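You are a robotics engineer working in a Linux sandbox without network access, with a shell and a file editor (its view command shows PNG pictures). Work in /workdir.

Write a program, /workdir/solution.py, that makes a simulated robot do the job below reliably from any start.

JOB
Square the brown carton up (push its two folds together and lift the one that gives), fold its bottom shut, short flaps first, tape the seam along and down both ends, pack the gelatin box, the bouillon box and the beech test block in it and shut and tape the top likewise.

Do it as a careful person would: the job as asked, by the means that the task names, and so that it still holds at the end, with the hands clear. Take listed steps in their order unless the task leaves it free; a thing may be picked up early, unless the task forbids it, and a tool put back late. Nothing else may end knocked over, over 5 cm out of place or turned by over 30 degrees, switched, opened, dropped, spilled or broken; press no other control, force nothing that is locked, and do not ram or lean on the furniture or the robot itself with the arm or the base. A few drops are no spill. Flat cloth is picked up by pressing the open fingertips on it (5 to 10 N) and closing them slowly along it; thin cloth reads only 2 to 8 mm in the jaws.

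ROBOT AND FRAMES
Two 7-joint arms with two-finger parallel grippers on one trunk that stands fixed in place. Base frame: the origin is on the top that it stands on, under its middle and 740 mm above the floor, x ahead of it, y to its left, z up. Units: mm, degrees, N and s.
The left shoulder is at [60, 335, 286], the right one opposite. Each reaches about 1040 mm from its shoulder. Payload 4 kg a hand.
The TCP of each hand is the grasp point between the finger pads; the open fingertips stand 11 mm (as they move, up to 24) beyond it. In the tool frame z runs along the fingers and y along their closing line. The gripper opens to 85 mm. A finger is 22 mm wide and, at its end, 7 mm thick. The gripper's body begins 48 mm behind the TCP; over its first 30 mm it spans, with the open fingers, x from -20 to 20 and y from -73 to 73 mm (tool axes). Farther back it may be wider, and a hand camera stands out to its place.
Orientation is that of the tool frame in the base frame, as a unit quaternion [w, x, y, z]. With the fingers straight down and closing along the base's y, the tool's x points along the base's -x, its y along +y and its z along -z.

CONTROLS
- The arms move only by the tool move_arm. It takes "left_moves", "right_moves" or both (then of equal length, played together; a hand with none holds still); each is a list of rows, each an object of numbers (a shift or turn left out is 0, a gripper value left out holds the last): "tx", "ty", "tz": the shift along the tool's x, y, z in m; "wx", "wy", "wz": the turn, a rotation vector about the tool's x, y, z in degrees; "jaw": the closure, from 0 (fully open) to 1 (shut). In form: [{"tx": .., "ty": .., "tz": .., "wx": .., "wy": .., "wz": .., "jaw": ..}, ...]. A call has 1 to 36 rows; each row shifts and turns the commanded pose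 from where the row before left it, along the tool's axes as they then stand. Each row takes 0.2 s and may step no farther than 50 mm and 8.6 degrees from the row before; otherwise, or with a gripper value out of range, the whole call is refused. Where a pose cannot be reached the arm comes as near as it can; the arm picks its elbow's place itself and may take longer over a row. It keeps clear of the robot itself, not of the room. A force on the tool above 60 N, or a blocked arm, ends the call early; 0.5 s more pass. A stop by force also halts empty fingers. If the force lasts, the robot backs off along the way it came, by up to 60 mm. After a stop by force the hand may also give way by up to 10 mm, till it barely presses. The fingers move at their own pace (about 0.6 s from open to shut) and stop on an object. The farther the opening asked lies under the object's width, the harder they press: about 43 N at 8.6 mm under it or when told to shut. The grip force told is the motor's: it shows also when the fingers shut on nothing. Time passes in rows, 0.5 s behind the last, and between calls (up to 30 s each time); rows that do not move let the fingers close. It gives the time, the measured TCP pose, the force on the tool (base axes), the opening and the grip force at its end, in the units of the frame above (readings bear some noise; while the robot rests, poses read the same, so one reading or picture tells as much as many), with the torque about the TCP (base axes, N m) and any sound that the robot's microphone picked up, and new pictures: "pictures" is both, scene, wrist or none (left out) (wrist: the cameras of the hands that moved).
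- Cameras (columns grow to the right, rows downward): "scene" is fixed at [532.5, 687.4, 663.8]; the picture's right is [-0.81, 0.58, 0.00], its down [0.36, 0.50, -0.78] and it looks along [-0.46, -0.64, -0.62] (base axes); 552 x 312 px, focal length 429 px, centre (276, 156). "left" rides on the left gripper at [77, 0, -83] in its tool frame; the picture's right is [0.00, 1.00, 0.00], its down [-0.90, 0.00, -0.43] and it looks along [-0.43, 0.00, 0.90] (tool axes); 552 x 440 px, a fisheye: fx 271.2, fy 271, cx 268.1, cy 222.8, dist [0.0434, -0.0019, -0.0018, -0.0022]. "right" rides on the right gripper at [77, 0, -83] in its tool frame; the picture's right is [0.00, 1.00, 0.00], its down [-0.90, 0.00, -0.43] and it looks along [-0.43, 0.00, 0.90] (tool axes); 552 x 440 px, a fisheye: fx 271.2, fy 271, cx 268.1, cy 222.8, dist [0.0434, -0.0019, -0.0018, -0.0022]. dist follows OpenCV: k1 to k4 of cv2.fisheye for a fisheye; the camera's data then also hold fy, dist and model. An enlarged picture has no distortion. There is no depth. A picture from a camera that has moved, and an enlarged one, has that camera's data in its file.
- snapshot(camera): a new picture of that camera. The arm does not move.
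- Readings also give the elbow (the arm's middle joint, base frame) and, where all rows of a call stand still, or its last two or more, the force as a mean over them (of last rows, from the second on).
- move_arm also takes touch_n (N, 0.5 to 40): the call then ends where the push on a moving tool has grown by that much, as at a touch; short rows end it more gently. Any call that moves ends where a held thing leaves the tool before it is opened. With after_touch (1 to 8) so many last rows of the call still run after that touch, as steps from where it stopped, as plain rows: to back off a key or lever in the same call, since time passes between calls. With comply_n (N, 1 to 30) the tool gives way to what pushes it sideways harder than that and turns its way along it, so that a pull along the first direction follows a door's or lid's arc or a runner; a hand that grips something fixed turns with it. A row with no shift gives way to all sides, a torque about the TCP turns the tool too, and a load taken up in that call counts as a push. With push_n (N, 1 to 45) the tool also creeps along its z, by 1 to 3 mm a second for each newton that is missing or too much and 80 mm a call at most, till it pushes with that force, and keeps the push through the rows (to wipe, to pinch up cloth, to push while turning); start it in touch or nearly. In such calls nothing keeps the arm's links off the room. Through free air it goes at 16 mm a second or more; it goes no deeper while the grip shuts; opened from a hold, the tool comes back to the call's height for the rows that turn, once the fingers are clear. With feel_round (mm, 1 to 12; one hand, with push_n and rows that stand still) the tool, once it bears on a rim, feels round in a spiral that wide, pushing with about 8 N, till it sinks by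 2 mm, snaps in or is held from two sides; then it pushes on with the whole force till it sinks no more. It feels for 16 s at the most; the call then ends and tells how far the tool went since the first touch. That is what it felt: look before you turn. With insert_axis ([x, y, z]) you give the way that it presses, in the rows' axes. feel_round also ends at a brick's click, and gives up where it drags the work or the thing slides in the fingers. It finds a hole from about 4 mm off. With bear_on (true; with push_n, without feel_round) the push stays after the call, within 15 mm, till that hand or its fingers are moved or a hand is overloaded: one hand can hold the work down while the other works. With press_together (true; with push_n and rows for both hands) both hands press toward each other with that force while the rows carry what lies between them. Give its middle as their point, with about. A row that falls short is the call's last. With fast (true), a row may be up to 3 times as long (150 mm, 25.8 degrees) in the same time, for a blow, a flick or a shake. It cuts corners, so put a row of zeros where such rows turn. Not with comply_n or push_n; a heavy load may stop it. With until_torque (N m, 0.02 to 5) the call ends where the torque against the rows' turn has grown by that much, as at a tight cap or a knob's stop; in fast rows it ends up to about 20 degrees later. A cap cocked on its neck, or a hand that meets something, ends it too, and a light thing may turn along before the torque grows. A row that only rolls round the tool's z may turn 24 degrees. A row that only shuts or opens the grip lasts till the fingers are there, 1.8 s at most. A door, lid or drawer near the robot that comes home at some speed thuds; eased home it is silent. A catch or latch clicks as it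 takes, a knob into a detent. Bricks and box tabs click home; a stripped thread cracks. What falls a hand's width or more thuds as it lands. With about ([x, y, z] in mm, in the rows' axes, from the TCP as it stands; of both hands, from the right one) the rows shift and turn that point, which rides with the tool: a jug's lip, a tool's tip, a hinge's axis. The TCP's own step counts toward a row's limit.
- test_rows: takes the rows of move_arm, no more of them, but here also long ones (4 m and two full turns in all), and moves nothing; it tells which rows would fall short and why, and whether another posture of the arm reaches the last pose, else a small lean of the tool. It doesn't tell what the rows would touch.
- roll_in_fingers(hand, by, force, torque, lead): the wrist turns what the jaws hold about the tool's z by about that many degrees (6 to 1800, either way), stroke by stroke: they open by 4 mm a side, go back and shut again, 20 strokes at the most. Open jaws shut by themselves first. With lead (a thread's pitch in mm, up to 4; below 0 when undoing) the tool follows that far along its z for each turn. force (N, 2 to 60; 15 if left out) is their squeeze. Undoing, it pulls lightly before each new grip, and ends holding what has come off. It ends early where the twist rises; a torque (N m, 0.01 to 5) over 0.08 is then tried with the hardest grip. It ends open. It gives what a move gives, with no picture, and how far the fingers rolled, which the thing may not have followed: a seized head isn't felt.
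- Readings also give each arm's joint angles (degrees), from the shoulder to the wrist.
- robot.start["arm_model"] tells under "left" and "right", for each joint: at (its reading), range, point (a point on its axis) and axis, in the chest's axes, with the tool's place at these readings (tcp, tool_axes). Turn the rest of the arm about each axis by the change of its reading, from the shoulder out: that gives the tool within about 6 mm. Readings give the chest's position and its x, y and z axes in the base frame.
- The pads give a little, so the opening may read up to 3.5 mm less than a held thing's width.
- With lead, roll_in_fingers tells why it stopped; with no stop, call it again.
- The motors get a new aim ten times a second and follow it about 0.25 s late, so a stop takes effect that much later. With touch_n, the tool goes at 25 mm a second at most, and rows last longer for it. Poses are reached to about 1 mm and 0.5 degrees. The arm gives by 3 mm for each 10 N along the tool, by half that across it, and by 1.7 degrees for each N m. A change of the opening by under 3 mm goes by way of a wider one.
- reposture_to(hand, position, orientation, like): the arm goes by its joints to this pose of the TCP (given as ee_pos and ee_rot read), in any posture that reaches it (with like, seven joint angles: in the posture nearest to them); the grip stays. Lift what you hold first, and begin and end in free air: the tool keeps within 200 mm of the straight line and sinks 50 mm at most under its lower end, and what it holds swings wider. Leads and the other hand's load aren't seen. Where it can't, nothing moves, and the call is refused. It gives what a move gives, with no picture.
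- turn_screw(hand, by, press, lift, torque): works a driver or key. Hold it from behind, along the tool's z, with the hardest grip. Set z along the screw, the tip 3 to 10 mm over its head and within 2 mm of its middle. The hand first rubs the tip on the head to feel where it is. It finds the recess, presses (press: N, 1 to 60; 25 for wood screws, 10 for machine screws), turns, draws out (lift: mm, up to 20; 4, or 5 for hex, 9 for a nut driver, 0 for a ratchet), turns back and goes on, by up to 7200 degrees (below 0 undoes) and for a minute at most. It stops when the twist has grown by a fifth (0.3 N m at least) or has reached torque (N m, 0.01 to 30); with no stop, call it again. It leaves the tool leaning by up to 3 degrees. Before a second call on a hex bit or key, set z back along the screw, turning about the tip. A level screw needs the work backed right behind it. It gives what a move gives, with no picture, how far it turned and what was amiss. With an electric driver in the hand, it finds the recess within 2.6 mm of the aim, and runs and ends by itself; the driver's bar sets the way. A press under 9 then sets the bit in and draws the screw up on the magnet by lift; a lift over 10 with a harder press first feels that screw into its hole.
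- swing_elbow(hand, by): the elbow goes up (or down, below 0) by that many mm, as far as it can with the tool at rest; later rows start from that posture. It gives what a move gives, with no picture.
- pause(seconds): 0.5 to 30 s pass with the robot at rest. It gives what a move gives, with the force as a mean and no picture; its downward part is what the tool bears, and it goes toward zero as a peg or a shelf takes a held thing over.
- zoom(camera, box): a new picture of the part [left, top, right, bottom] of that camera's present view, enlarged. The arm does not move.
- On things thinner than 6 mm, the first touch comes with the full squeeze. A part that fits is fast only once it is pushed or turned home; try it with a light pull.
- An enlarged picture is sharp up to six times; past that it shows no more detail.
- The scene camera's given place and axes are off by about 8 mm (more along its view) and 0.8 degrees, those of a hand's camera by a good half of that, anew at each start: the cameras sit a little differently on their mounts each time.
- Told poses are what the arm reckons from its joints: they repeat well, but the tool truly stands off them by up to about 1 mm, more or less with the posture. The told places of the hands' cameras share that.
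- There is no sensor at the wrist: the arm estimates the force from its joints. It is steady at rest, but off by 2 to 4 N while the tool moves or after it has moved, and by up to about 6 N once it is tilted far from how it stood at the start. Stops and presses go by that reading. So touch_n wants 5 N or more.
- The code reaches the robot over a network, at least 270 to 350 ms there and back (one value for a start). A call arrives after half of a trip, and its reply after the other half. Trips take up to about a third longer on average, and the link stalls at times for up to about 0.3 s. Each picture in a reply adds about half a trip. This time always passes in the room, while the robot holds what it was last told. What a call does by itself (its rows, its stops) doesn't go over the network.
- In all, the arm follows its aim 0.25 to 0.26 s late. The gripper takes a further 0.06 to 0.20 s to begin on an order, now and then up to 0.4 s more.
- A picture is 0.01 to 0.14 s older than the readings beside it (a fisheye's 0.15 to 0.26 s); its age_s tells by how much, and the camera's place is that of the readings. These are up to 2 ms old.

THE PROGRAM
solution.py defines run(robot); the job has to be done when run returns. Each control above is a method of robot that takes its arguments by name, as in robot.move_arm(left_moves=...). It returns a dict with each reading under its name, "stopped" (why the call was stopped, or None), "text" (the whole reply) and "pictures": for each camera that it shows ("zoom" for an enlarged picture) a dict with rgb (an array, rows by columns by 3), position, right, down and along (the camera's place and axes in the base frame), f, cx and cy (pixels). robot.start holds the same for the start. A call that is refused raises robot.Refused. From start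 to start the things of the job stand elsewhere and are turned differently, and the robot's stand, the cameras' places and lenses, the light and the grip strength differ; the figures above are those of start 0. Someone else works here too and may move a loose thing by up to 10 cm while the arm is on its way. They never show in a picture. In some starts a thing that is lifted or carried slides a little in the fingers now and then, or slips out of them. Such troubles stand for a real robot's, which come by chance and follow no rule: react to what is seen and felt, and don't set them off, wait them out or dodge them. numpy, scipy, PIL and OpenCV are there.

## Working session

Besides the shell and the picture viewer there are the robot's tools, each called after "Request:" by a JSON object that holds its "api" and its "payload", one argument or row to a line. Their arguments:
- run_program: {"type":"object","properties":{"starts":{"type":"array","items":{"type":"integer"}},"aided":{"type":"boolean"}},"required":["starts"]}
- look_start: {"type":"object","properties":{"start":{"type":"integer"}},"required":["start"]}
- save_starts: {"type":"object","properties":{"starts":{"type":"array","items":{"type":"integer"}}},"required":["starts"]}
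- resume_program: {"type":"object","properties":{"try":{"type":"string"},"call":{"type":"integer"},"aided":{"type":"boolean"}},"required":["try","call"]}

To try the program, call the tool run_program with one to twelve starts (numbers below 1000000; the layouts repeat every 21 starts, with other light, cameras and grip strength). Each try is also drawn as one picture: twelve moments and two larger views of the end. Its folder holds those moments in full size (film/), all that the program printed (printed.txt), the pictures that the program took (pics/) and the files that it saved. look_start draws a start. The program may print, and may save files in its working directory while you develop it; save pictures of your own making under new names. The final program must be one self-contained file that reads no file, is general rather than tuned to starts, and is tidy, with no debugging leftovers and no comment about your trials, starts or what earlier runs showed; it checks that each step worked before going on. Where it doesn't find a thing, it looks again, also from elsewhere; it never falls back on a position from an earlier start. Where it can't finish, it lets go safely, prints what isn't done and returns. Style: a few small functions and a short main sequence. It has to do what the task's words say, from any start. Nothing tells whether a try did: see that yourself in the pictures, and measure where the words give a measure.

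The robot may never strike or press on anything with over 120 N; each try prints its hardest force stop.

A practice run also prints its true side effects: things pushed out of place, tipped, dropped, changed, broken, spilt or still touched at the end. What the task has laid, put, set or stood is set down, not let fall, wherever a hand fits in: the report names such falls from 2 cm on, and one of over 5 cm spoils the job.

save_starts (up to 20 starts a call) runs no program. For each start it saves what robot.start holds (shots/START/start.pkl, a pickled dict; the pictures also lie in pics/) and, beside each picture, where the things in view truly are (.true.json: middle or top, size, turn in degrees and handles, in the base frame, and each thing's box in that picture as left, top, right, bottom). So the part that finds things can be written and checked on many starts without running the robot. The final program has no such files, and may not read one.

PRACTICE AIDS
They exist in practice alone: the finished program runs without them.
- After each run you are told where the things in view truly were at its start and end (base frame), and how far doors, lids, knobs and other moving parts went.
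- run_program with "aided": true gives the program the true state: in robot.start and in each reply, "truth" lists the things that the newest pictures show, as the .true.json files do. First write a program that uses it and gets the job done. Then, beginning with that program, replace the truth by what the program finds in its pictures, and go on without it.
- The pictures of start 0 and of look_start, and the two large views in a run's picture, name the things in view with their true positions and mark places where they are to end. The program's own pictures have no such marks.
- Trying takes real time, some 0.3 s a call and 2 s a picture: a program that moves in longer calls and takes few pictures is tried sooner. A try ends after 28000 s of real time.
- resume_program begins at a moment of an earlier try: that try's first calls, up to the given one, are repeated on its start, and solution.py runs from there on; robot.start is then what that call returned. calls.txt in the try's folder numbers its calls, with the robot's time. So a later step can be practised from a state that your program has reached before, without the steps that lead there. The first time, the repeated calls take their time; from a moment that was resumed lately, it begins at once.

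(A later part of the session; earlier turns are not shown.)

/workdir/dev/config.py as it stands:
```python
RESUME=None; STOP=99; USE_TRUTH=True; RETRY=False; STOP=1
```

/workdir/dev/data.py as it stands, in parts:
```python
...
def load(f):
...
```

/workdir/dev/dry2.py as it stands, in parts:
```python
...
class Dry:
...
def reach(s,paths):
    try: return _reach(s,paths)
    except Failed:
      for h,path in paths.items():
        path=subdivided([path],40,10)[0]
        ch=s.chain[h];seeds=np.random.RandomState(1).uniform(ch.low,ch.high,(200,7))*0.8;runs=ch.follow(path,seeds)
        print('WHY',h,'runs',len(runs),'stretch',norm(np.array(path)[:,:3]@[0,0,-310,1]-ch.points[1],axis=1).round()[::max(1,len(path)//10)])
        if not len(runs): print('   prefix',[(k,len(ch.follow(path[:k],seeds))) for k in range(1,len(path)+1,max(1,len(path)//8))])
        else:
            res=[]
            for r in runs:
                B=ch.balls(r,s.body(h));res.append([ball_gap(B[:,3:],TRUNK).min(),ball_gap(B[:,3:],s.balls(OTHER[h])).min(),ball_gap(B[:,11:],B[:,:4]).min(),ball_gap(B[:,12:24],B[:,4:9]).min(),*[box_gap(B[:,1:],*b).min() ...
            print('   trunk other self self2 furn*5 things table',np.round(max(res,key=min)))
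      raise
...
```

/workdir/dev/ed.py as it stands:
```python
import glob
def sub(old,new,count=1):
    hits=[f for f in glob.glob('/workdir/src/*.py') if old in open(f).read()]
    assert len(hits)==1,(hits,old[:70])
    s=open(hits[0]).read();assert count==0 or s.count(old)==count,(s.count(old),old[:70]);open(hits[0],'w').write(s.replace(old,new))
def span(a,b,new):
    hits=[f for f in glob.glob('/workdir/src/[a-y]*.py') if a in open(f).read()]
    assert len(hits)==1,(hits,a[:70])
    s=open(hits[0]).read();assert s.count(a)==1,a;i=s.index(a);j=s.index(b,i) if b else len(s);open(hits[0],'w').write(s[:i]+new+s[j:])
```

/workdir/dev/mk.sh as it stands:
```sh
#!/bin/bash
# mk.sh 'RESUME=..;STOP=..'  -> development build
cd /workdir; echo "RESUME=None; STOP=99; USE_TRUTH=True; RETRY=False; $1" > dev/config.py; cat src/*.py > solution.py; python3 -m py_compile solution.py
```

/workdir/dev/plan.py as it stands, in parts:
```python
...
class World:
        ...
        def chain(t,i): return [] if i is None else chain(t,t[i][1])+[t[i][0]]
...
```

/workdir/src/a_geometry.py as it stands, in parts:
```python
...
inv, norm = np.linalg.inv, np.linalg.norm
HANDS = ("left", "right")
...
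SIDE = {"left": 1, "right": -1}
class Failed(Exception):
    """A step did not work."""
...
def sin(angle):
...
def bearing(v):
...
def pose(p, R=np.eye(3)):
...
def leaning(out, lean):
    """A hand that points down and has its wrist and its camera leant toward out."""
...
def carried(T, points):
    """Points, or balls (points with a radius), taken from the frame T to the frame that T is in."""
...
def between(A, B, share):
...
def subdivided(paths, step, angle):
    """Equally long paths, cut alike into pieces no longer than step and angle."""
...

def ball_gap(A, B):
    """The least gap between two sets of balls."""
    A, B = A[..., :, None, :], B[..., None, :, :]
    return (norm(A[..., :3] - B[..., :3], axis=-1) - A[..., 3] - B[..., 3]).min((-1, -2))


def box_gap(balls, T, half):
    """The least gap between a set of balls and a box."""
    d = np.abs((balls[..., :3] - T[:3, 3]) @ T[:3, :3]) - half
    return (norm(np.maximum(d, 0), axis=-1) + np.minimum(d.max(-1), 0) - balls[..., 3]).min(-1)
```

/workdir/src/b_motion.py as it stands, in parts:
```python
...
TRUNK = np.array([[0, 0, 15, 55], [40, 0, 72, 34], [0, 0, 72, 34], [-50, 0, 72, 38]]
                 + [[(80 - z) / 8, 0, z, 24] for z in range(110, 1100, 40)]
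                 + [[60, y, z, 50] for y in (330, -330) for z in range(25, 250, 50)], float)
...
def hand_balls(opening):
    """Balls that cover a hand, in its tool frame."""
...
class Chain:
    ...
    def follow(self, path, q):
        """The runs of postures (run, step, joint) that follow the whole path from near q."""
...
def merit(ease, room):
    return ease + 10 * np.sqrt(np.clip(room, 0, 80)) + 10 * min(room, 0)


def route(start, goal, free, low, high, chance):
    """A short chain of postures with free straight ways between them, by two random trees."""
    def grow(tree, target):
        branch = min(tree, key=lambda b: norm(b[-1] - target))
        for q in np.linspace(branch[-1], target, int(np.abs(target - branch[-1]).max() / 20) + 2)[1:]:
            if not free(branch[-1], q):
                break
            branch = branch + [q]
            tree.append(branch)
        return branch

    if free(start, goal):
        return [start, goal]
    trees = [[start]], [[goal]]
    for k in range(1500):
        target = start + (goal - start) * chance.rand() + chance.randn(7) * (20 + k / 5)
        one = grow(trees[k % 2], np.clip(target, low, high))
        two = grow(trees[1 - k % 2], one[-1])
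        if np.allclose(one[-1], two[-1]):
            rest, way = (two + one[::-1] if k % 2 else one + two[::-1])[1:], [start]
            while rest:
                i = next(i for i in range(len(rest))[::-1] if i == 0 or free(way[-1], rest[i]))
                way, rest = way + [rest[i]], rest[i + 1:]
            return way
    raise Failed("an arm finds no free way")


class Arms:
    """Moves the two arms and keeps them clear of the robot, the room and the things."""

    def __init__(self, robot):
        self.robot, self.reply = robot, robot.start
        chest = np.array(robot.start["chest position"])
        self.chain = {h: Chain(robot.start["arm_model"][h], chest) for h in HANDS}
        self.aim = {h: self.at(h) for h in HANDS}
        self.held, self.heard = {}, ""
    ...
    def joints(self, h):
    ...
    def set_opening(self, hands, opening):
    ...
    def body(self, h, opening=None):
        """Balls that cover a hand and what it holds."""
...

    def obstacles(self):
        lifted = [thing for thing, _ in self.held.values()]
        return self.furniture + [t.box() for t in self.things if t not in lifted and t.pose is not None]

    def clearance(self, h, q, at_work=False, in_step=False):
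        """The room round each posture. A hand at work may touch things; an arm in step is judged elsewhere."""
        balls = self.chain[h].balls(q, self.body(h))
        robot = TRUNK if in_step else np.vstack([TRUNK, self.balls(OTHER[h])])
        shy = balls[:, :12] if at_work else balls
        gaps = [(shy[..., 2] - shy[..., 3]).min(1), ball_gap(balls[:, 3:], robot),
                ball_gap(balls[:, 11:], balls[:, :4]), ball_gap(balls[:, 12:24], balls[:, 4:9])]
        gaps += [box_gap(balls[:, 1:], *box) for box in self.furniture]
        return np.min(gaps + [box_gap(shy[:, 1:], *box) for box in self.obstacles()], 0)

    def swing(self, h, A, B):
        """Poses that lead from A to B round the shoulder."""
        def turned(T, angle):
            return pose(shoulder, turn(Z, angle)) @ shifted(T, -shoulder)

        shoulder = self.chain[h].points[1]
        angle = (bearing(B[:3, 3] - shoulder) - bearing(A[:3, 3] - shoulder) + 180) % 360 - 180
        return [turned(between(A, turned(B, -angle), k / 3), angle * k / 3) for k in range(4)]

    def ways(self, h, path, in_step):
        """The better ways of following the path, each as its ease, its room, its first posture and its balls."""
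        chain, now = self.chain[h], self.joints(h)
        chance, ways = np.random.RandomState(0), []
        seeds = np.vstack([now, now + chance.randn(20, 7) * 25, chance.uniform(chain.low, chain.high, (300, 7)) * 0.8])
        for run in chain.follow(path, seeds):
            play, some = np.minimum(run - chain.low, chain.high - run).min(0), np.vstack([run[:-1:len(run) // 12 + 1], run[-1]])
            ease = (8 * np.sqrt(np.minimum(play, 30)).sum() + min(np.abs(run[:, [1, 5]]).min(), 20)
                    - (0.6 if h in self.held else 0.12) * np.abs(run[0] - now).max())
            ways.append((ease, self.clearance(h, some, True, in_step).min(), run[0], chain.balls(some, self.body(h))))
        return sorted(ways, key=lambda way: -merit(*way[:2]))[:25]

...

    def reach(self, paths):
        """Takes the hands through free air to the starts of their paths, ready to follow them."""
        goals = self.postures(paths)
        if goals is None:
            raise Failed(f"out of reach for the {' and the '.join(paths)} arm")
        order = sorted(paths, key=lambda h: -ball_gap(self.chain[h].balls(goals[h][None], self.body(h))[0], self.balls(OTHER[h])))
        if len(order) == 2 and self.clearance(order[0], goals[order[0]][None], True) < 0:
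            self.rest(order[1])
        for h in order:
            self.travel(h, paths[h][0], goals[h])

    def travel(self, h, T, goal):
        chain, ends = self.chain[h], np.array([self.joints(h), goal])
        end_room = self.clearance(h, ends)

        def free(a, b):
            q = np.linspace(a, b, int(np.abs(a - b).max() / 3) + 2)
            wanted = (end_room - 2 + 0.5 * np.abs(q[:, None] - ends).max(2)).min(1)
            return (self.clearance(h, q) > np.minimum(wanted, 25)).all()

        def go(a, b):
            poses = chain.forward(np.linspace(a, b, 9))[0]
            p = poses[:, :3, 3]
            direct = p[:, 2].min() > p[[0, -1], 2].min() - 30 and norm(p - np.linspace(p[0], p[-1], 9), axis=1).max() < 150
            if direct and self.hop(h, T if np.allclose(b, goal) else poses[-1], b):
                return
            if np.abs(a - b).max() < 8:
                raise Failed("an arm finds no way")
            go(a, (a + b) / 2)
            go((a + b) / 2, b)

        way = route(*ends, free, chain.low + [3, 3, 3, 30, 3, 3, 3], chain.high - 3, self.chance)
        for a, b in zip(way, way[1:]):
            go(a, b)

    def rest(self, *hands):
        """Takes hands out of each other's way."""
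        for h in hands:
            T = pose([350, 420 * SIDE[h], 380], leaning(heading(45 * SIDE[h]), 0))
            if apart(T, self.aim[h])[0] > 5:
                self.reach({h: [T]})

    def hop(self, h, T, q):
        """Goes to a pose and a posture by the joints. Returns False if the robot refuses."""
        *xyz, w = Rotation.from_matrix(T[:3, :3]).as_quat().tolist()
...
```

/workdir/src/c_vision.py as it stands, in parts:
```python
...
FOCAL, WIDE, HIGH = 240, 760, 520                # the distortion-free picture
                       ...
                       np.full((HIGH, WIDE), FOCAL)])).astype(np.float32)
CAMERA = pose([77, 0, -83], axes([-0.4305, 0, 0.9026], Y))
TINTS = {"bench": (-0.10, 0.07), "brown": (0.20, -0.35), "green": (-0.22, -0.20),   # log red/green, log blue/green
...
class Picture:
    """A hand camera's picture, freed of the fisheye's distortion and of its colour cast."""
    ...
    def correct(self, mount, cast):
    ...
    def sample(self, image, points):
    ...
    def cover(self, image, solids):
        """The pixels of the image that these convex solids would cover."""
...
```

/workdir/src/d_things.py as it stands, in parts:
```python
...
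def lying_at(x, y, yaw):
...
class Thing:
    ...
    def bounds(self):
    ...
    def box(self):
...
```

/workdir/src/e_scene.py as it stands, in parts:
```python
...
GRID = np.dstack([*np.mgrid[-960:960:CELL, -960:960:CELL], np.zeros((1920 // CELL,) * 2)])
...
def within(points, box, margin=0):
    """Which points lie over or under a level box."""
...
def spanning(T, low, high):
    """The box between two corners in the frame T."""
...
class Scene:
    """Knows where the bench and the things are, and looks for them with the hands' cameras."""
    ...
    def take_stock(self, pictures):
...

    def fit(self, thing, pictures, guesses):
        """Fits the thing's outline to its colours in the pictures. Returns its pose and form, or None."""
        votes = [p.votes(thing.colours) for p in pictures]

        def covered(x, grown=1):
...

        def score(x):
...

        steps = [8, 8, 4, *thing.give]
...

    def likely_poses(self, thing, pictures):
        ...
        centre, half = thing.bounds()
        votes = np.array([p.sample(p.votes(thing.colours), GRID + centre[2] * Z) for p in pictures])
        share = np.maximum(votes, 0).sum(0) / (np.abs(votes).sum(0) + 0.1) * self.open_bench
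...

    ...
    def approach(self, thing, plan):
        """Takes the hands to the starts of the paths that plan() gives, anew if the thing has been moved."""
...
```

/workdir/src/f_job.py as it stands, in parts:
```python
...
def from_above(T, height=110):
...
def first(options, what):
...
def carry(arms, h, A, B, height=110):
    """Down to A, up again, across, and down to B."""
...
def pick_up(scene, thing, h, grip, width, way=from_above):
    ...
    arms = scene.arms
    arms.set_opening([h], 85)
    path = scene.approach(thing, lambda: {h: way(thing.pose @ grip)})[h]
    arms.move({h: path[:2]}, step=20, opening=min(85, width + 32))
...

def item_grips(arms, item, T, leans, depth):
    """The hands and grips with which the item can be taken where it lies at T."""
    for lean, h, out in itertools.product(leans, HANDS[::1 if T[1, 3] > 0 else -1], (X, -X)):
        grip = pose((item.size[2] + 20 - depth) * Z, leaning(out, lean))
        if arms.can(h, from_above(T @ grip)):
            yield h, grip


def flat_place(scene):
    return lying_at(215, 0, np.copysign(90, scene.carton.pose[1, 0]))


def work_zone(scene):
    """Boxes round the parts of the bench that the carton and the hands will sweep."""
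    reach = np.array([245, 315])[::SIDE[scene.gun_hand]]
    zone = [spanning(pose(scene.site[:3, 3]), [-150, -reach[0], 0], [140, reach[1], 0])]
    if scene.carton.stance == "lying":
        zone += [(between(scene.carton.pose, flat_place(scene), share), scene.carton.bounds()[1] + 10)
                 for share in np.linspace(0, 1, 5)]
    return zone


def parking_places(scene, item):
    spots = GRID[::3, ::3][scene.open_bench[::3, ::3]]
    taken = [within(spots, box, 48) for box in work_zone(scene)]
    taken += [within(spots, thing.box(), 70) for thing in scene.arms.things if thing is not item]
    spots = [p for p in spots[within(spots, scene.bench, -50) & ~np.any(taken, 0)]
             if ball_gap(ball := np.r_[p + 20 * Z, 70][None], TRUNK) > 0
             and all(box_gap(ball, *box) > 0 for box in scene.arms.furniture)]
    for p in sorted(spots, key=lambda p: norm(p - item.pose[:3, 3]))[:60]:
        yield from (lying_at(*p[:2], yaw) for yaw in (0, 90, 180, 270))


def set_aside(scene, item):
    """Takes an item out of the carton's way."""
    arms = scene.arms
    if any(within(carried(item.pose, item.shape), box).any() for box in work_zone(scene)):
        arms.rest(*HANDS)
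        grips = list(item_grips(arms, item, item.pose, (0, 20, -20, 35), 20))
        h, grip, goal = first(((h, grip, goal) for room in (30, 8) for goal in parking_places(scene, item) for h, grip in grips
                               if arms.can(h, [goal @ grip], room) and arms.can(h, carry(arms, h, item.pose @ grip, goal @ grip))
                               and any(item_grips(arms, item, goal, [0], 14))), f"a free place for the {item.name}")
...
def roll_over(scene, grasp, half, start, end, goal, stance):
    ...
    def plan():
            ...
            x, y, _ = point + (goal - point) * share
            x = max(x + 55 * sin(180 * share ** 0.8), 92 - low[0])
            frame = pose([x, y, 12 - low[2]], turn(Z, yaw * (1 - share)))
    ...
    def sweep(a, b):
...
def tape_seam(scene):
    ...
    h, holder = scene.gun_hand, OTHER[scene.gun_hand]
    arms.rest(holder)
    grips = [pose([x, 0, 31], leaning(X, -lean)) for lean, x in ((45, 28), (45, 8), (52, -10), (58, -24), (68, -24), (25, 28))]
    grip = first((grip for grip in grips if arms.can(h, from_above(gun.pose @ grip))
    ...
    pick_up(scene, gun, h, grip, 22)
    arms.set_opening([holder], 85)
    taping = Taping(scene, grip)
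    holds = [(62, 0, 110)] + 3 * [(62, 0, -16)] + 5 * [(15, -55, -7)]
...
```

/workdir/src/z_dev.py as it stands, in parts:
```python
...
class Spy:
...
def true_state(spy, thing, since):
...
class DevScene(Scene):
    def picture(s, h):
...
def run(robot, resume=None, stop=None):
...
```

```bash
cd /workdir; python3 - <<'E'
import sys;sys.path.insert(0,'dev')
from ed import *
# mask other things
sub('''CAMERA = pose(''','''PIXELS = np.arange(HIGH * WIDE).reshape(HIGH, WIDE)
CAMERA = pose(''')
sub('''    def fit(self, thing, pictures, guesses):''','''    def votes(self, thing, picture):
        """The picture's votes for the thing, without those of the pixels that other things account for."""
        votes = picture.votes(thing.colours)
        for other in self.arms.standing():
            if other is not thing:
                solids = carried(other.pose, other.solids(other.form) * [1.04, 1.04, 1])
                votes.flat[picture.cover(PIXELS, solids)] = 0
        return votes

    def fit(self, thing, pictures, guesses):''')
sub("votes = [p.votes(thing.colours) for p in pictures]","votes = [self.votes(thing, p) for p in pictures]")
sub("p.sample(p.votes(thing.colours), GRID + centre[2] * Z)","p.sample(self.votes(thing, p), GRID + centre[2] * Z)")
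sub('''    def obstacles(self):
        lifted = [thing for thing, _ in self.held.values()]
        return self.furniture + [t.box() for t in self.things if t not in lifted and t.pose is not None]
''','''    def standing(self):
        """The things that are known to stand on the bench."""
        lifted = [thing for thing, _ in self.held.values()]
        return [thing for thing in self.things if thing not in lifted and thing.pose is not None]
''')
sub("[box_gap(shy[:, 1:], *box) for box in self.obstacles()]","[box_gap(shy[:, 1:], *thing.box()) for thing in self.standing()]")
# route
span("def route(","class Arms:",'''def route(start, goal, free, low, high, chance):
    """A chain of postures with free straight ways between them, by two random trees."""
    def grow(tree, target):
        branch = min(tree, key=lambda b: norm(b[-1] - target))
        for q in np.linspace(branch[-1], target, int(np.abs(target - branch[-1]).max() / 20) + 2)[1:]:
            if not free(branch[-1], q):
                break
            branch = branch + [q]
            tree.append(branch)
        return branch

    trees = [[start]], [[goal]]
    for k in range(1500):
        target = start + (goal - start) * chance.rand() + chance.randn(7) * (10 + k / 5)
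        one = grow(trees[k % 2], np.clip(target, low, high))
        two = grow(trees[1 - k % 2], one[-1])
        if np.allclose(one[-1], two[-1]):
            return two + one[::-1] if k % 2 else one + two[::-1]
    raise Failed("an arm finds no free way")


def shortened(way, free):
    if len(way) < 3:
        return way
    farthest = next(i for i in range(len(way) - 1, 0, -1) if i == 1 or free(way[0], way[i]))
    return [way[0], *shortened(way[farthest:], free)]


''')
sub('''        way = route(*ends, free, chain.low + [3, 3, 3, 30, 3, 3, 3], chain.high - 3, self.chance)
        for a, b in zip(way, way[1:]):
''','''        way = [ends[0], *chain.follow(self.swing(h, self.aim[h], T), ends[:1]).reshape(-1, 7), goal]
        way = shortened(way, free)
        if not all(map(free, way, way[1:])):
            way = shortened(route(*ends, free, chain.low + [3, 3, 3, 30, 3, 3, 3], chain.high - 3, self.chance), free)
        for a, b in zip(way, way[1:]):
''')
sub("[turned(between(A, turned(B, -angle), k / 3), angle * k / 3) for k in range(4)]","[turned(between(A, turned(B, -angle), share), angle * share) for share in np.linspace(0, 1, 9)]")
sub("[140, reach[1], 0]","[160, reach[1], 0]")
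E
sed -i 's/for b in s.obstacles()\[len(s.furniture):\])/for b in [t.box() for t in s.standing()])/' dev/dry2.py
cat > dev/resurvey.py <<'E'
import sys;sys.path.insert(0,'/workdir/dev')
from dry2 import *
from PIL import Image
def shots(d,cal,ns=None):
    out=[]
    for f in ([f'{d}/shot{n:03d}.pkl' for n in ns] if ns else sorted(glob.glob(d+'/shot*.pkl'))[:8]):
        h,shot,balls=pickle.load(open(f,'rb'));p=Picture(shot,balls).correct(*cal[h]);p.shot=shot;p.h=h;out.append(p)
    return out
if __name__=='__main__':
  for d in sorted(glob.glob('/workdir/runs/'+sys.argv[1])):
    st=pickle.load(open(d+'/state01.pkl','rb'));spy=Spy(Dry(st['start'],st['reply']));spy.truth=st['truth'];sc=Scene(spy);sc.take_stock(shots(d,st['scene']['calibration']))
    out=[]
    for t in sc.arms.things:
        tr=true_state(spy,t,0)
        if tr: D=inv(tr[0])@t.pose;out.append(np.r_[D[:2,3],bearing(D[:3,0])])
    print(d[-8:],*out)
    if len(sys.argv)>2:
        st['furniture']=sc.arms.furniture;st['scene'].update(bench=sc.bench,open_bench=sc.open_bench,site=sc.site)
        st['things']=[(t.pose,t.form,getattr(t,'stance',None),True) for t in sc.arms.things];pickle.dump(st,open(d+'/state01.pkl','wb'))
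E
python3 dev/resurvey.py '042*' save & python3 dev/resurvey.py '036*' save >/tmp/o2; wait; cat /tmp/o2
```

```text
2_start1 [ 0.5  0.  -0. ] [3.5 2.  0.5] [-1.9  0.4  1.7] [-1.3  1.3  3. ] [-0.3  1.1  1. ]
_start10 [ 0.7  0.  -0.5] [-0.  -0.   0.8] [ 0.4  0.6 -0.5] [0. 0. 0.]
_start11 [ 3.  2. -0.] [ 6.9 -2.2  0.5] [0.  0.  1.3] [ 0.4 -1.4 -0.8] [ 0.3 -1.   0.2]
_start13 [2.8 1.4 0.2] [-1.1  0.3  1.5] [-1.6 -1.6  2.2] [-1.   1.7  1.7]
_start15 [ 1.5  1.5 -0.3] [ 4.2  0.3 -0.5] [-0.6 -0.8  1.3] [-0.1 -0.5  0.2] [-0.1 -1.   0.5]
_start17 [-0.   0.7 -0.5] [1.  0.5 0.5] [ 0.6  0.8 -1.5] [ 0.5 -0.1 -1. ]
_start18 [ 1.4  1.4 -0.5] [ 1.  -0.1  0.5] [-1.1 -0.1 -0. ] [-0.7  0.1  2.8]
2_start4 [1.1 1.1 0.2] [ 0.6  0.4 -0.3] [-0.7  0.1 -0.7] [0.7 1.2 1.5]
2_start5 [ 1.4  2.1 -0. ] [ 0.1 -1.4  0.5] [-1.7 -2.1  4.2] [-0.4  0.2  0.5]
2_start6 [ 0.5  1.  -0.3] [ 4.2  2.5 -0.5] [-0.4 -1.   1. ] [-0.4 -0.9 -1. ] [ 0.1 -0.5 -2. ]
2_start7 [-0.4  1.1 -0. ] [-0.8  0.6  0.2] [ 1.2 -1.1 -1.3] [ 0.7 -0.1 -1. ]
2_start8 [-0.  0. -0.] [0.7 0.  1.5] [ 0.6 -0.8  0.5] [0.5 0.2 1. ]
6_start0 [ 1.5  1.  -0. ] [ 4.9  1.2 -1. ] [ 0.6 -1.  -0.5] [-0.1 -0.5 -0.8] [0.  0.7 1.2]
_start12 [1.4 1.1 0. ] [-0.6 -1.  -0.5] [-0.9  0.6  1.2] [0.3 0.4 0.2]
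_start14 [ 2.3 -1.1 -0. ] [-1.6  1.3 -0.5] [-0.5 -1.   0.2] [ 1. -0. -0.] [-1.6 -1.5 -0.5]
_start16 [-0.3  0.2 -0. ] [1.9 3.5 0. ] [ 2.  -0.2  2. ] [-0.3  1.1  1.5] [-0.5  0.5 -0.5]
_start19 [1.5 1.5 0. ] [ 0.6 -0.4  1. ] [-0.1  0.5  1.5] [-1.  -0.2 -0. ]
6_start2 [1.9 0.3 0.3] [ 2.4  0.7 -2. ] [ 1.1 -0.2 -0.3] [-0.2 -2.   1.3] [-0.6 -0.8 -3. ]
6_start3 [ 0.7 -0.7  0.3] [-0.5 -0.8 -0.3] [-0.6  1.5  1.3] [-0.9  1.1 -0.3]
6_start9 [ 1.7  0.2 -0.5] [5.8 2.  0.3] [-1.   0.3  1. ] [-0.  -0.  -0.8] [ 0.8 -0.6  0.8]
```

```bash
cd /workdir; cat > dev/park.py <<'E'
import sys;sys.path.insert(0,'/workdir/dev')
import dry2
from dry2 import *
top=[0];_hop=Arms.hop
def hop(s,h,T,q):
    if h in s.held: top[0]=max(top[0],T[2,3])
    return _hop(s,h,T,q)
Arms.hop=hop
_put=dry2.put_down
def put(scene,h,goal,*a):
    t,g=scene.arms.held[h];p=t.pose[:2,3].round().astype(int);top[0]=0;_put(scene,h,goal,*a)
    print(f"| {t.name[:3]} {h[0]}{np.degrees(np.arccos(-g[2,2])):.0f} {p}>{goal[:2,3].round().astype(int)} z{top[0]:.0f}",end=' ')
dry2.put_down=put
for d in sorted(sum((glob.glob('/workdir/runs/'+g) for g in sys.argv[2:]),[])):
    st=pickle.load(open(d+'/state01.pkl','rb'));print(d[-7:],end=' ')
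    run(Dry(st['start'],st['reply']),(d.split('/')[-1],1),int(sys.argv[1]))
E
export OMP_NUM_THREADS=1 OPENBLAS_NUM_THREADS=1; python3 dev/park.py 4 '036*' '042_start[45]' >/tmp/o2 & python3 dev/park.py 4 '042_start[1678]*'; wait; cat /tmp/o2
```

```text
Still running in the background as job /tmp/bash_jobs.1000/8b3370d839f6 (pid 6409).
```

```bash
cat /tmp/bash_jobs.1000/8b3370d839f6/stdout /tmp/o2 | cut -c1-250; top -bn1 | head -12
```

```text
top - 20:26:34 up  6:10,  0 users,  load average: 2.00, 1.85, 1.18
Tasks: 83 total, 3 running, 80 sleep, 0 d-sleep, 0 stopped, 0 zombie
%Cpu(s):100.0 us,  0.0 sy,  0.0 ni,  0.0 id,  0.0 wa,  0.0 hi,  0.0 si,  0.0 st 
MiB Mem :   3984.7 total,   3444.6 free,    480.6 used,    282.0 buff/cache     
MiB Swap:      0.0 total,      0.0 free,      0.0 used.   3504.1 avail Mem 

  PID USER      PR  NI    VIRT    RES    SHR S  %CPU  %MEM     TIME+ COMMAND
 6413 agent     20   0  432232 115980  51500 R 100.0   2.8   9:44.43 python3.13
 6412 agent     20   0  433892 117604  51512 R  96.7   2.9   9:45.73 python3.13
    1 root      10 -10   66024  13596   9900 S   0.0   0.3   0:42.79 process_a+
    2 root      20   0       0      0      0 S   0.0   0.0   0:00.00 kthreadd
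    3 root      20   0       0      0      0 S   0.0   0.0   0:00.00 pool_work+
```

```bash
cd /workdir; kill -- -$(cat /tmp/bash_jobs.1000/8b3370d839f6/pid); python3 - <<'E'
import sys;sys.path.insert(0,'dev')
from ed import *
span("def ball_gap(","def box_gap",'''def ball_gap(A, B):
    """The least gap between two sets of balls."""
    a, b = A[..., :3], B[..., :3]
    squares = (a * a).sum(-1)[..., None] + (b * b).sum(-1)[..., None, :] - 2 * a @ b.swapaxes(-1, -2)
    return ((np.sqrt(np.abs(squares)) - B[..., None, :, 3]).min(-1) - A[..., 3]).min(-1)


''')
span("    def ways(self","    def reach(self",'''    def ways(self, h, path, in_step, count):
        """The better ways of following the path, each as its ease, its room, its first posture and its balls."""
        chain, now, chance = self.chain[h], self.joints(h), np.random.RandomState(0)
        seeds = np.vstack([now, now + chance.randn(15, 7) * 25, chance.uniform(chain.low, chain.high, (count, 7)) * 0.8])
        runs = chain.follow(path, seeds)
        if not len(runs):
            return []
        play, bend = np.minimum(runs - chain.low, chain.high - runs).min(1), np.abs(runs[..., [1, 5]]).min((1, 2))
        ease = (8 * np.sqrt(np.minimum(play, 30)).sum(1) + np.minimum(bend, 20)
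                - (0.6 if h in self.held else 0.12) * np.abs(runs[:, 0] - now).max(1))
        some = runs[:, np.linspace(0, len(path) - 1, min(len(path), 13)).astype(int)]
        room = self.clearance(h, some.reshape(-1, 7), True, in_step).reshape(len(runs), -1).min(1)
        return [(ease[i], room[i], runs[i, 0], chain.balls(some[i], self.body(h))) for i in np.argsort(-merit(ease, room))[:25]]

    def postures(self, paths, least_room=-10, count=300):
        """The best postures from which one arm, or both in step, can follow these paths, or None."""
        choices, fine = [], subdivided(list(paths.values()), 40, 10)
        for ways in itertools.product(*(self.ways(h, path, len(paths) == 2, count) for h, path in zip(paths, fine))):
            ease, rooms, starts, balls = zip(*ways)
            room = min(*rooms, ball_gap(*balls).min() if len(balls) == 2 else np.inf)
            if room > least_room:
                choices.append((merit(sum(ease), room), dict(zip(paths, starts))))
        return max(choices, key=lambda choice: choice[0])[1] if choices else None

    def can(self, h, path, least_room=8):
        stretch = norm(np.array(path)[:, :3] @ [0, 0, -310, 1] - self.chain[h].points[1], axis=1)
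        hand = carried(np.array(path), self.body(h)).reshape(-1, 4)
        room = min(ball_gap(hand, TRUNK), *(box_gap(hand, *box) for box in self.furniture))
        return (250 < stretch.min() and stretch.max() < 725 and room > least_room
                and self.postures({h: path}, least_room, 60) is not None)

''')
sub("10 * min(room, 0)","10 * np.minimum(room, 0)")
E
export OMP_NUM_THREADS=1 OPENBLAS_NUM_THREADS=1; timeout 200 python3 -u dev/park.py 4 '036*' '042_start[45]' >/tmp/o2 & timeout 200 python3 -u dev/park.py 4 '042_start[1678]*'; wait; cat /tmp/o2
```

```text
_start1 | bou l0 [ 244 -247]>[ -48 -120] z145 | bee l0 [166 -88]>[-120 -216] z147 reached 4 call 53 clock 146 real 29
start10 | gel l0 [ 100 -170]>[   0 -168] z662 | bou r0 [196  -2]>[456 -72] z142 | bee r0 [302  76]>[-168   72] z145 reached 4 call 71 clock 193 real 5
start11 | bou l20 [ 127 -229]>[ -96 -120] z1211 | bee l20 [216 -94]>[ -96 -264] z333 reached 4 call 71 clock 195 real 7
start13 | gel l0 [  82 -146]>[   0 -168] z140 | bou r0 [154 -77]>[456 -72] z142 | bee r0 [344   4]>[-168   72] z145 reached 4 call 64 clock 162 real 3
start15 | gel l0 [151 -93]>[   0 -168] z140 | bou l0 [ 252 -159]>[-120 -168] z142 | bee l35 [ 144 -243]>[-240 -168] z145 reached 4 call 67 clock 179 real 13
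start17 | gel l0 [  98 -121]>[   0 -168] z628 | bou l0 [217  14]>[456 -72] z142 | bee r0 [312  72]>[-168   72] z503 reached 4 call 72 clock 192 real 5
start18 | gel l0 [ 132 -175]>[   0 -168] z259 | bou r0 [278 -70]>[-168   72] z142 | bee r20 [132 -54]>[-264  168] z145 reached 4 call 73 clock 188 real 3
_start6 | gel l0 [  50 -136]>[   0 -168] z140 | bou l20 [ 191 -244]>[-120 -168] z142 | bee r0 [162 -70]>[-72 144] z149 reached 4 call 67 clock 176 real 8
_start7 | gel l0 [  80 -136]>[   0 -168] z597 | bou l0 [188  42]>[456 -72] z142 | bee r0 [326  56]>[-168   72] z145 reached 4 call 67 clock 176 real 4
_start8 | gel l0 [ 130 -168]>[   0 -168] z628 | bou l0 [168  10]>[456 -72] z142 | bee r20 [232 -69]>[-168   72] z528 reached 4 call 72 clock 188 real 5
_start0 | gel l0 [  58 -194]>[   0 -192] z140 | bou r35 [ 163 -244]>[ -96 -312] z225 | bee l20 [ 262 -198]>[-120 -192] z195 reached 4 call 65 clock 166 real 3
start12 | gel l0 [  84 -158]>[   0 -192] z140 | bou r0 [301 -28]>[456 -72] z142 | bee r0 [ 194 -124]>[-216  240] z1237 reached 4 call 68 clock 172 real 3
start14 | gel l35 [200 307]>[312 384] z140 | bou l20 [179 178]>[456 312] z220 reached 4 call 48 clock 123 real 6
start16 | bou l0 [ 110 -173]>[ -96 -240] z1207 | bee l0 [ 254 -210]>[120 600] z866 reached 4 call 64 clock 170 real 17
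start19 | gel l0 [  92 -200]>[   0 -192] z140 | bou l0 [175  42]>[456 -72] z142 FAILED 3 move the beech test block out of the way Failed('no arm can reach a free place for the beech test block')
reached 3 call 53 clock 139 real 33
_start2 | gel l0 [316 239]>[312 384] z140 | bou r0 [ 60 139]>[  0 192] z142 | bee l35 [118 230]>[456 288] z145 reached 4 call 65 clock 168 real 3
_start3 | gel r0 [280 -80]>[456 -72] z140 | bou l20 [ 112 -178]>[   0 -168] z142 | bee r0 [322  48]>[-168   72] z145 reached 4 call 63 clock 158 real 3
_start9 | gel l0 [  69 -102]>[   0 -144] z150 | bou l20 [207 -64]>[ -48 -264] z142 | bee l20 [ 209 -169]>[-144 -216] z223 reached 4 call 70 clock 182 real 3
_start4 | gel l0 [ 106 -142]>[   0 -168] z243 | bou r0 [256 -90]>[456 -72] z142 | bee r0 [348  48]>[-168   72] z145 reached 4 call 65 clock 175 real 3
_start5 | gel l0 [  93 -117]>[   0 -168] z465 | bou r0 [332 -12]>[456 -72] z142 | bee r0 [222  10]>[-168   72] z516 reached 4 call 77 clock 204 real 5
```

```bash
cd /workdir; python3 - <<'E'
import sys;sys.path.insert(0,'dev')
from ed import *
sub('''    def ways(self, h, path, in_step, count):''','''    def lead_in(self, h, T):
        """The present posture and, if the arm can swing from it to T, the postures on that way."""
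        now = self.joints(h)
        return [now, *self.chain[h].follow(self.swing(h, self.aim[h], T), now[None]).reshape(-1, 7)]

    def ways(self, h, path, in_step, count):''')
sub("chain, now, chance = self.chain[h], self.joints(h), np.random.RandomState(0)","chain, now, chance = self.chain[h], self.lead_in(h, path[0])[-1], np.random.RandomState(0)")
sub("        def free(a, b):","        def free(a, b, margin=25):")
sub("np.minimum(wanted, 25)","np.minimum(wanted, margin)")
span("        way = [ends[0], *chain.follow","            way = shortened(route",'''        way = shortened([*self.lead_in(h, T), goal], free)
        if not all(free(a, b, 6 if h in self.held else 25) for a, b in zip(way, way[1:])):
''')
span("def item_grips(","def flat_place",'''def item_grips(arms, item, T, leans, depth):
    """The hands and grips with which the item can be taken where it lies at T."""
    others = [thing.box() for thing in arms.standing() if thing is not item]
    for lean, h, out in itertools.product(leans, HANDS[::1 if T[1, 3] > 0 else -1], (X, -X)):
        grip = pose((item.size[2] + 20 - depth) * Z, leaning(out, lean))
        hand = carried(T @ grip, hand_balls(item.size[1] + 12))
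        if all(box_gap(hand, *box) > -3 for box in others) and arms.can(h, from_above(T @ grip)):
            yield h, grip


''')
span("def work_zone(","def set_aside",'''def work_zone(scene):
    """Boxes round the parts of the bench that the carton and the hands will sweep."""
    reach, site = np.array([245, 315])[::SIDE[scene.gun_hand]], pose(scene.site[:3, 3])
    zone = [spanning(site, [-75, -reach[0], 0], [75, reach[1], 0]), spanning(scene.site, [-135, -135, 0], [135, 135, 0])]
    if scene.carton.stance == "lying":
        zone += [(between(scene.carton.pose, flat_place(scene), share), scene.carton.bounds()[1] + 15)
                 for share in np.linspace(0, 1, 5)]
    return zone


def in_the_way(item, T, zone, margin=0):
    return any(within(carried(T, item.shape), box, margin).any() for box in zone)


def parking_places(scene, item):
    """Free places for the item, those nearest to the site first."""
    zone = work_zone(scene) + [(T, half + 25) for T, half in (t.box() for t in scene.arms.standing() if t is not item)]
    spots = GRID[::2, ::2][scene.open_bench[::2, ::2]]
    spots = spots[within(spots, scene.bench, -45) & ~np.any([within(spots, box, 25) for box in zone], 0)]
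    for p in sorted(spots, key=lambda p: norm(p - scene.site[:3, 3]))[:500]:
        places = (lying_at(*p[:2], yaw) for yaw in range(0, 360, 45))
        yield from (T for T in places if not in_the_way(item, T, zone, 5))


''')
sub("for room in (30, 8) for goal in parking_places(scene, item) for h, grip in grips","for goal in parking_places(scene, item) for h, grip in grips")
sub("arms.can(h, [goal @ grip], room) and arms.can(h, carry(arms, h, item.pose @ grip, goal @ grip))","arms.can(h, [goal @ grip], 18) and arms.can(h, carry(arms, h, item.pose @ grip, goal @ grip))")
sub("x = max(x + 55 * sin(180 * share ** 0.8), 92 - low[0])","x = max(x + 55 * sin(180 * share ** 0.8) * (carton.stance == \"lying\"), 92 - low[0])")
E
export OMP_NUM_THREADS=1 OPENBLAS_NUM_THREADS=1; timeout 300 python3 -u dev/park.py 4 '036*' '042_start[45]' >/tmp/o2 & timeout 300 python3 -u dev/park.py 4 '042_start[1678]*'; wait; cat /tmp/o2
```

```text
_start1 | bou l20 [ 244 -247]>[ -16 -112] z142 | bee r20 [166 -88]>[-48  96] z182 reached 4 call 49 clock 140 real 9
start10 | gel l0 [ 100 -170]>[400 -96] z140 | bou l0 [196  -2]>[  16 -176] z142 | bee l0 [302  76]>[400   0] z145 reached 4 call 66 clock 176 real 3
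start11 | bou l20 [ 127 -229]>[ -48 -128] z142 | bee r20 [216 -94]>[-48  96] z145 reached 4 call 52 clock 134 real 11
start13 | gel l0 [  82 -146]>[400 -96] z140 | bou l0 [154 -77]>[  16 -176] z142 | bee l0 [344   4]>[400   0] z145 reached 4 call 63 clock 164 real 3
start15 | gel l0 [151 -93]>[  16 -160] z140 | bou l0 [ 252 -159]>[-64 -96] z142 | bee l20 [ 144 -243]>[ -32 -224] z145 reached 4 call 65 clock 177 real 9
start17 | gel l0 [  98 -121]>[400 -96] z140 | bou l0 [217  14]>[  16 -176] z142 | bee l0 [312  72]>[400   0] z145 reached 4 call 66 clock 175 real 4
start18 | gel l0 [ 132 -175]>[400 -96] z140 | bou l0 [278 -70]>[  16 -176] z142 | bee r0 [132 -54]>[400   0] z145 reached 4 call 64 clock 173 real 3
_start6 | gel l0 [  50 -136]>[  16 -160] z140 | bou l20 [ 191 -244]>[-64 -96] z142 | bee l0 [162 -70]>[ -32 -224] z145 reached 4 call 74 clock 196 real 11
_start7 | gel l0 [  80 -136]>[400 -96] z140 | bou l0 [188  42]>[  16 -176] z142 | bee l0 [326  56]>[400   0] z145 reached 4 call 66 clock 178 real 3
_start8 | gel l0 [ 130 -168]>[400 -96] z140 | bou l0 [168  10]>[  16 -176] z142 | bee r0 [232 -69]>[400   0] z145 reached 4 call 64 clock 171 real 3
_start0 | gel l0 [  58 -194]>[  16 -160] z140 | bou l20 [ 163 -244]>[ -64 -208] z142 | bee l0 [ 262 -198]>[-80 -96] z145 reached 4 call 72 clock 194 real 14
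start12 | gel l0 [  84 -158]>[400 -96] z140 | bou l0 [301 -28]>[  32 -192] z142 | bee r0 [ 194 -124]>[400   0] z145 reached 4 call 62 clock 164 real 3
start14 | gel r0 [200 307]>[368 256] z140 WHY right runs 139 stretch [558. 549. 543. 539.]
   trunk other self self2 furn*5 things table [-10.  24. 220. 114. 548. 385. 400. 592. 319. 220. 224.]
FAILED 2 move the bouillon box out of the way Failed('out of reach for the right arm')
reached 2 call 44 clock 120 real 2
start16 | bou l0 [ 110 -173]>[-48 -96] z142 | bee l20 [ 254 -210]>[ -96 -192] z145 reached 4 call 51 clock 136 real 9
start19 | gel l0 [  92 -200]>[416 -80] z140 | bou l0 [175  42]>[  16 -176] z142 WHY left runs 128 stretch [488. 478. 470. 466.]
   trunk other self self2 furn*5 things table [ -8.  94. 233. 244. 199. 546. 430. 520. -13. 242. 224.]
FAILED 3 move the beech test block out of the way Failed('out of reach for the left arm')
reached 3 call 61 clock 165 real 4
_start2 | gel l0 [316 239]>[368 256] z140 | bou r0 [ 60 139]>[ 16 176] z142 WHY right runs 136 stretch [355. 341. 330. 324.]
   trunk other self self2 furn*5 things table [ 45. 367. 140. 251. 196. 378. 661. 758. -16. 257. 224.]
FAILED 3 move the beech test block out of the way Failed('out of reach for the right arm')
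reached 3 call 57 clock 154 real 3
_start3 | gel r0 [280 -80]>[400 -96] z140 | bou r20 [ 112 -178]>[  16 -176] z142 | bee l0 [322  48]>[400   0] z145 reached 4 call 65 clock 164 real 4
_start9 | gel l0 [  69 -102]>[  16 -128] z140 | bou l20 [207 -64]>[   0 -224] z142 | bee l0 [ 209 -169]>[ -64 -128] z145 reached 4 call 72 clock 187 real 12
_start4 | gel l0 [ 106 -142]>[400 -96] z140 | bou l0 [256 -90]>[  16 -176] z142 | bee l0 [348  48]>[400   0] z145 reached 4 call 65 clock 177 real 3
_start5 | gel l0 [  93 -117]>[ 400 -144] z140 | bou r0 [332 -12]>[400 -32] z142 | bee l0 [222  10]>[  16 -160] z145 reached 4 call 60 clock 167 real 8
```

```bash
cd /workdir; python3 - <<'E'
import sys;sys.path.insert(0,'dev')
from ed import *
sub('''        """Takes hands out of each other's way."""''','''        """Takes empty hands out of each other's way and opens them."""''')
sub('''                self.reach({h: [T]})

    def hop''','''                self.reach({h: [T]})
        self.set_opening(hands, 85)

    def hop''')
sub('''        arms.rest(*HANDS)
        arms.set_opening(HANDS, 85)
''','''        arms.rest(*HANDS)
''')
sub('''    arms.set_opening([h], 85)
    path = scene.approach(thing''','''    path = scene.approach(thing''')
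sub('''    arms.rest(holder)
    grips = [pose''','''    arms.rest(*HANDS)
    grips = [pose''')
sub('''    arms.set_opening([holder], 85)
''','')
E
export OMP_NUM_THREADS=1 OPENBLAS_NUM_THREADS=1; (timeout 1500 python3 -u dev/park.py 99 '036*' '042_start[45]' >/tmp/o2 2>&1 &) ; (timeout 1500 python3 -u dev/park.py 99 '042_start[1678]*' >/tmp/o1 2>&1 &); dev/mk.sh 'RESUME=("036_start0",1);STOP=9'
```

```text
(no output)
```

Request:
{"api": "resume_program", "payload": {
  "try": "036_start0",
  "call": 19,
  "aided": true
}}

```text
start 0: the program ran to its end; ended at 352 s after 101 calls; force stops 0; side effects: none; picture: runs/043_start0/film.png
truly, at the start (base frame, mm): brown carton middle [142.0, 80.0, 2.0], turned 90.0 degrees; gelatin box middle [57.0, -193.0, 15.0], turned -5.0 degrees; brown carton inside top [187.0, 80.0, 79.0], turned 90.0 degrees; bouillon box middle [163.0, -244.0, 16.0], turned 6.0 degrees; beech test block middle [262.0, -197.0, 18.0], turned 138.0 degrees; brown carton front bottom flap middle [231.0, 80.0, 2.0], turned to 0.0 degrees (shut 90.0, open 0.0); brown carton back bottom flap middle [231.0, 230.0, 11.0], turned to 0.0 degrees (shut 90.0, open 0.0); brown carton left bottom flap middle [227.0, 45.0, 8.0], turned to 0.0 degrees (shut 90.0, open 0.0); brown carton right bottom flap middle [227.0, 265.0, 4.0], turned to -0.0 degrees (shut 90.0, open 0.0)
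truly, at the end (base frame, mm): gelatin box middle [16.0, -160.0, 15.0], turned 135.0 degrees; brown carton inside top [258.0, -135.0, 79.0], turned 92.0 degrees; bouillon box middle [-65.0, -208.0, 16.0], turned 135.0 degrees; beech test block middle [-80.0, -96.0, 18.0], turned 0.0 degrees; brown carton back bottom flap middle [298.0, -6.0, 84.0], turned to 0.4 degrees (shut 90.0, open 0.0); brown carton back wall middle [209.0, -9.0, 84.0], turned to 148.6 degrees (shut 90.0, open 0.0); brown carton right bottom flap middle [292.0, 41.0, 41.0], turned to -0.0 degrees (shut 90.0, open 0.0); brown carton left bottom flap middle [300.0, -180.0, 44.0], turned to 1.3 degrees (shut 90.0, open 0.0); brown carton back top flap middle [120.0, -12.0, 84.0], turned to 0.0 degrees (shut 90.0, open 0.0); brown carton left wall middle [215.0, -183.0, 44.0], turned to 31.4 degrees (shut 90.0, open 0.0); brown carton right wall middle [207.0, 39.0, 41.0], turned to 31.4 degrees (shut 90.0, open 0.0); brown carton left top flap middle [130.0, -186.0, 44.0], turned to 0.0 degrees (shut 90.0, open 0.0); brown carton right top flap middle [122.0, 35.0, 41.0], turned to -0.0 degrees (shut 90.0, open 0.0)
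truly, parts that move: brown carton front bottom flap turns from 90 (shut) to 0 (open) degrees: 0 at the start, 0 to 0.1 on the way, 0.1 at the end; brown carton back bottom flap turns from 90 (shut) to 0 (open) degrees: 0 at the start, 0 to 0.4 on the way, 0.4 at the end; brown carton left bottom flap turns from 90 (shut) to 0 (open) degrees: 0 at the start, 0 to 2.7 on the way, 1.3 at the end; brown carton right bottom flap turns from 90 (shut) to 0 (open) degrees: -0 at the start, -0 to -0 on the way, -0 at the end; brown carton left wall turns from 90 (shut) to 0 (open) degrees: 2 at the start, 2 to 89.8 on the way, 31.4 at the end; brown carton left top flap turns from 90 (shut) to 0 (open) degrees: 0 at the start, 0 to 0 on the way, 0 at the end; brown carton back wall turns from 90 (shut) to 0 (open) degrees: 178 at the start, 90.2 to 178 on the way, 148.6 at the end; brown carton back top flap turns from 90 (shut) to 0 (open) degrees: 0 at the start, 0 to 0 on the way, 0 at the end
FAILED 5 square the carton up Failed('the carton does not stay open')
reached 5 call 120 clock 352 real 302
```

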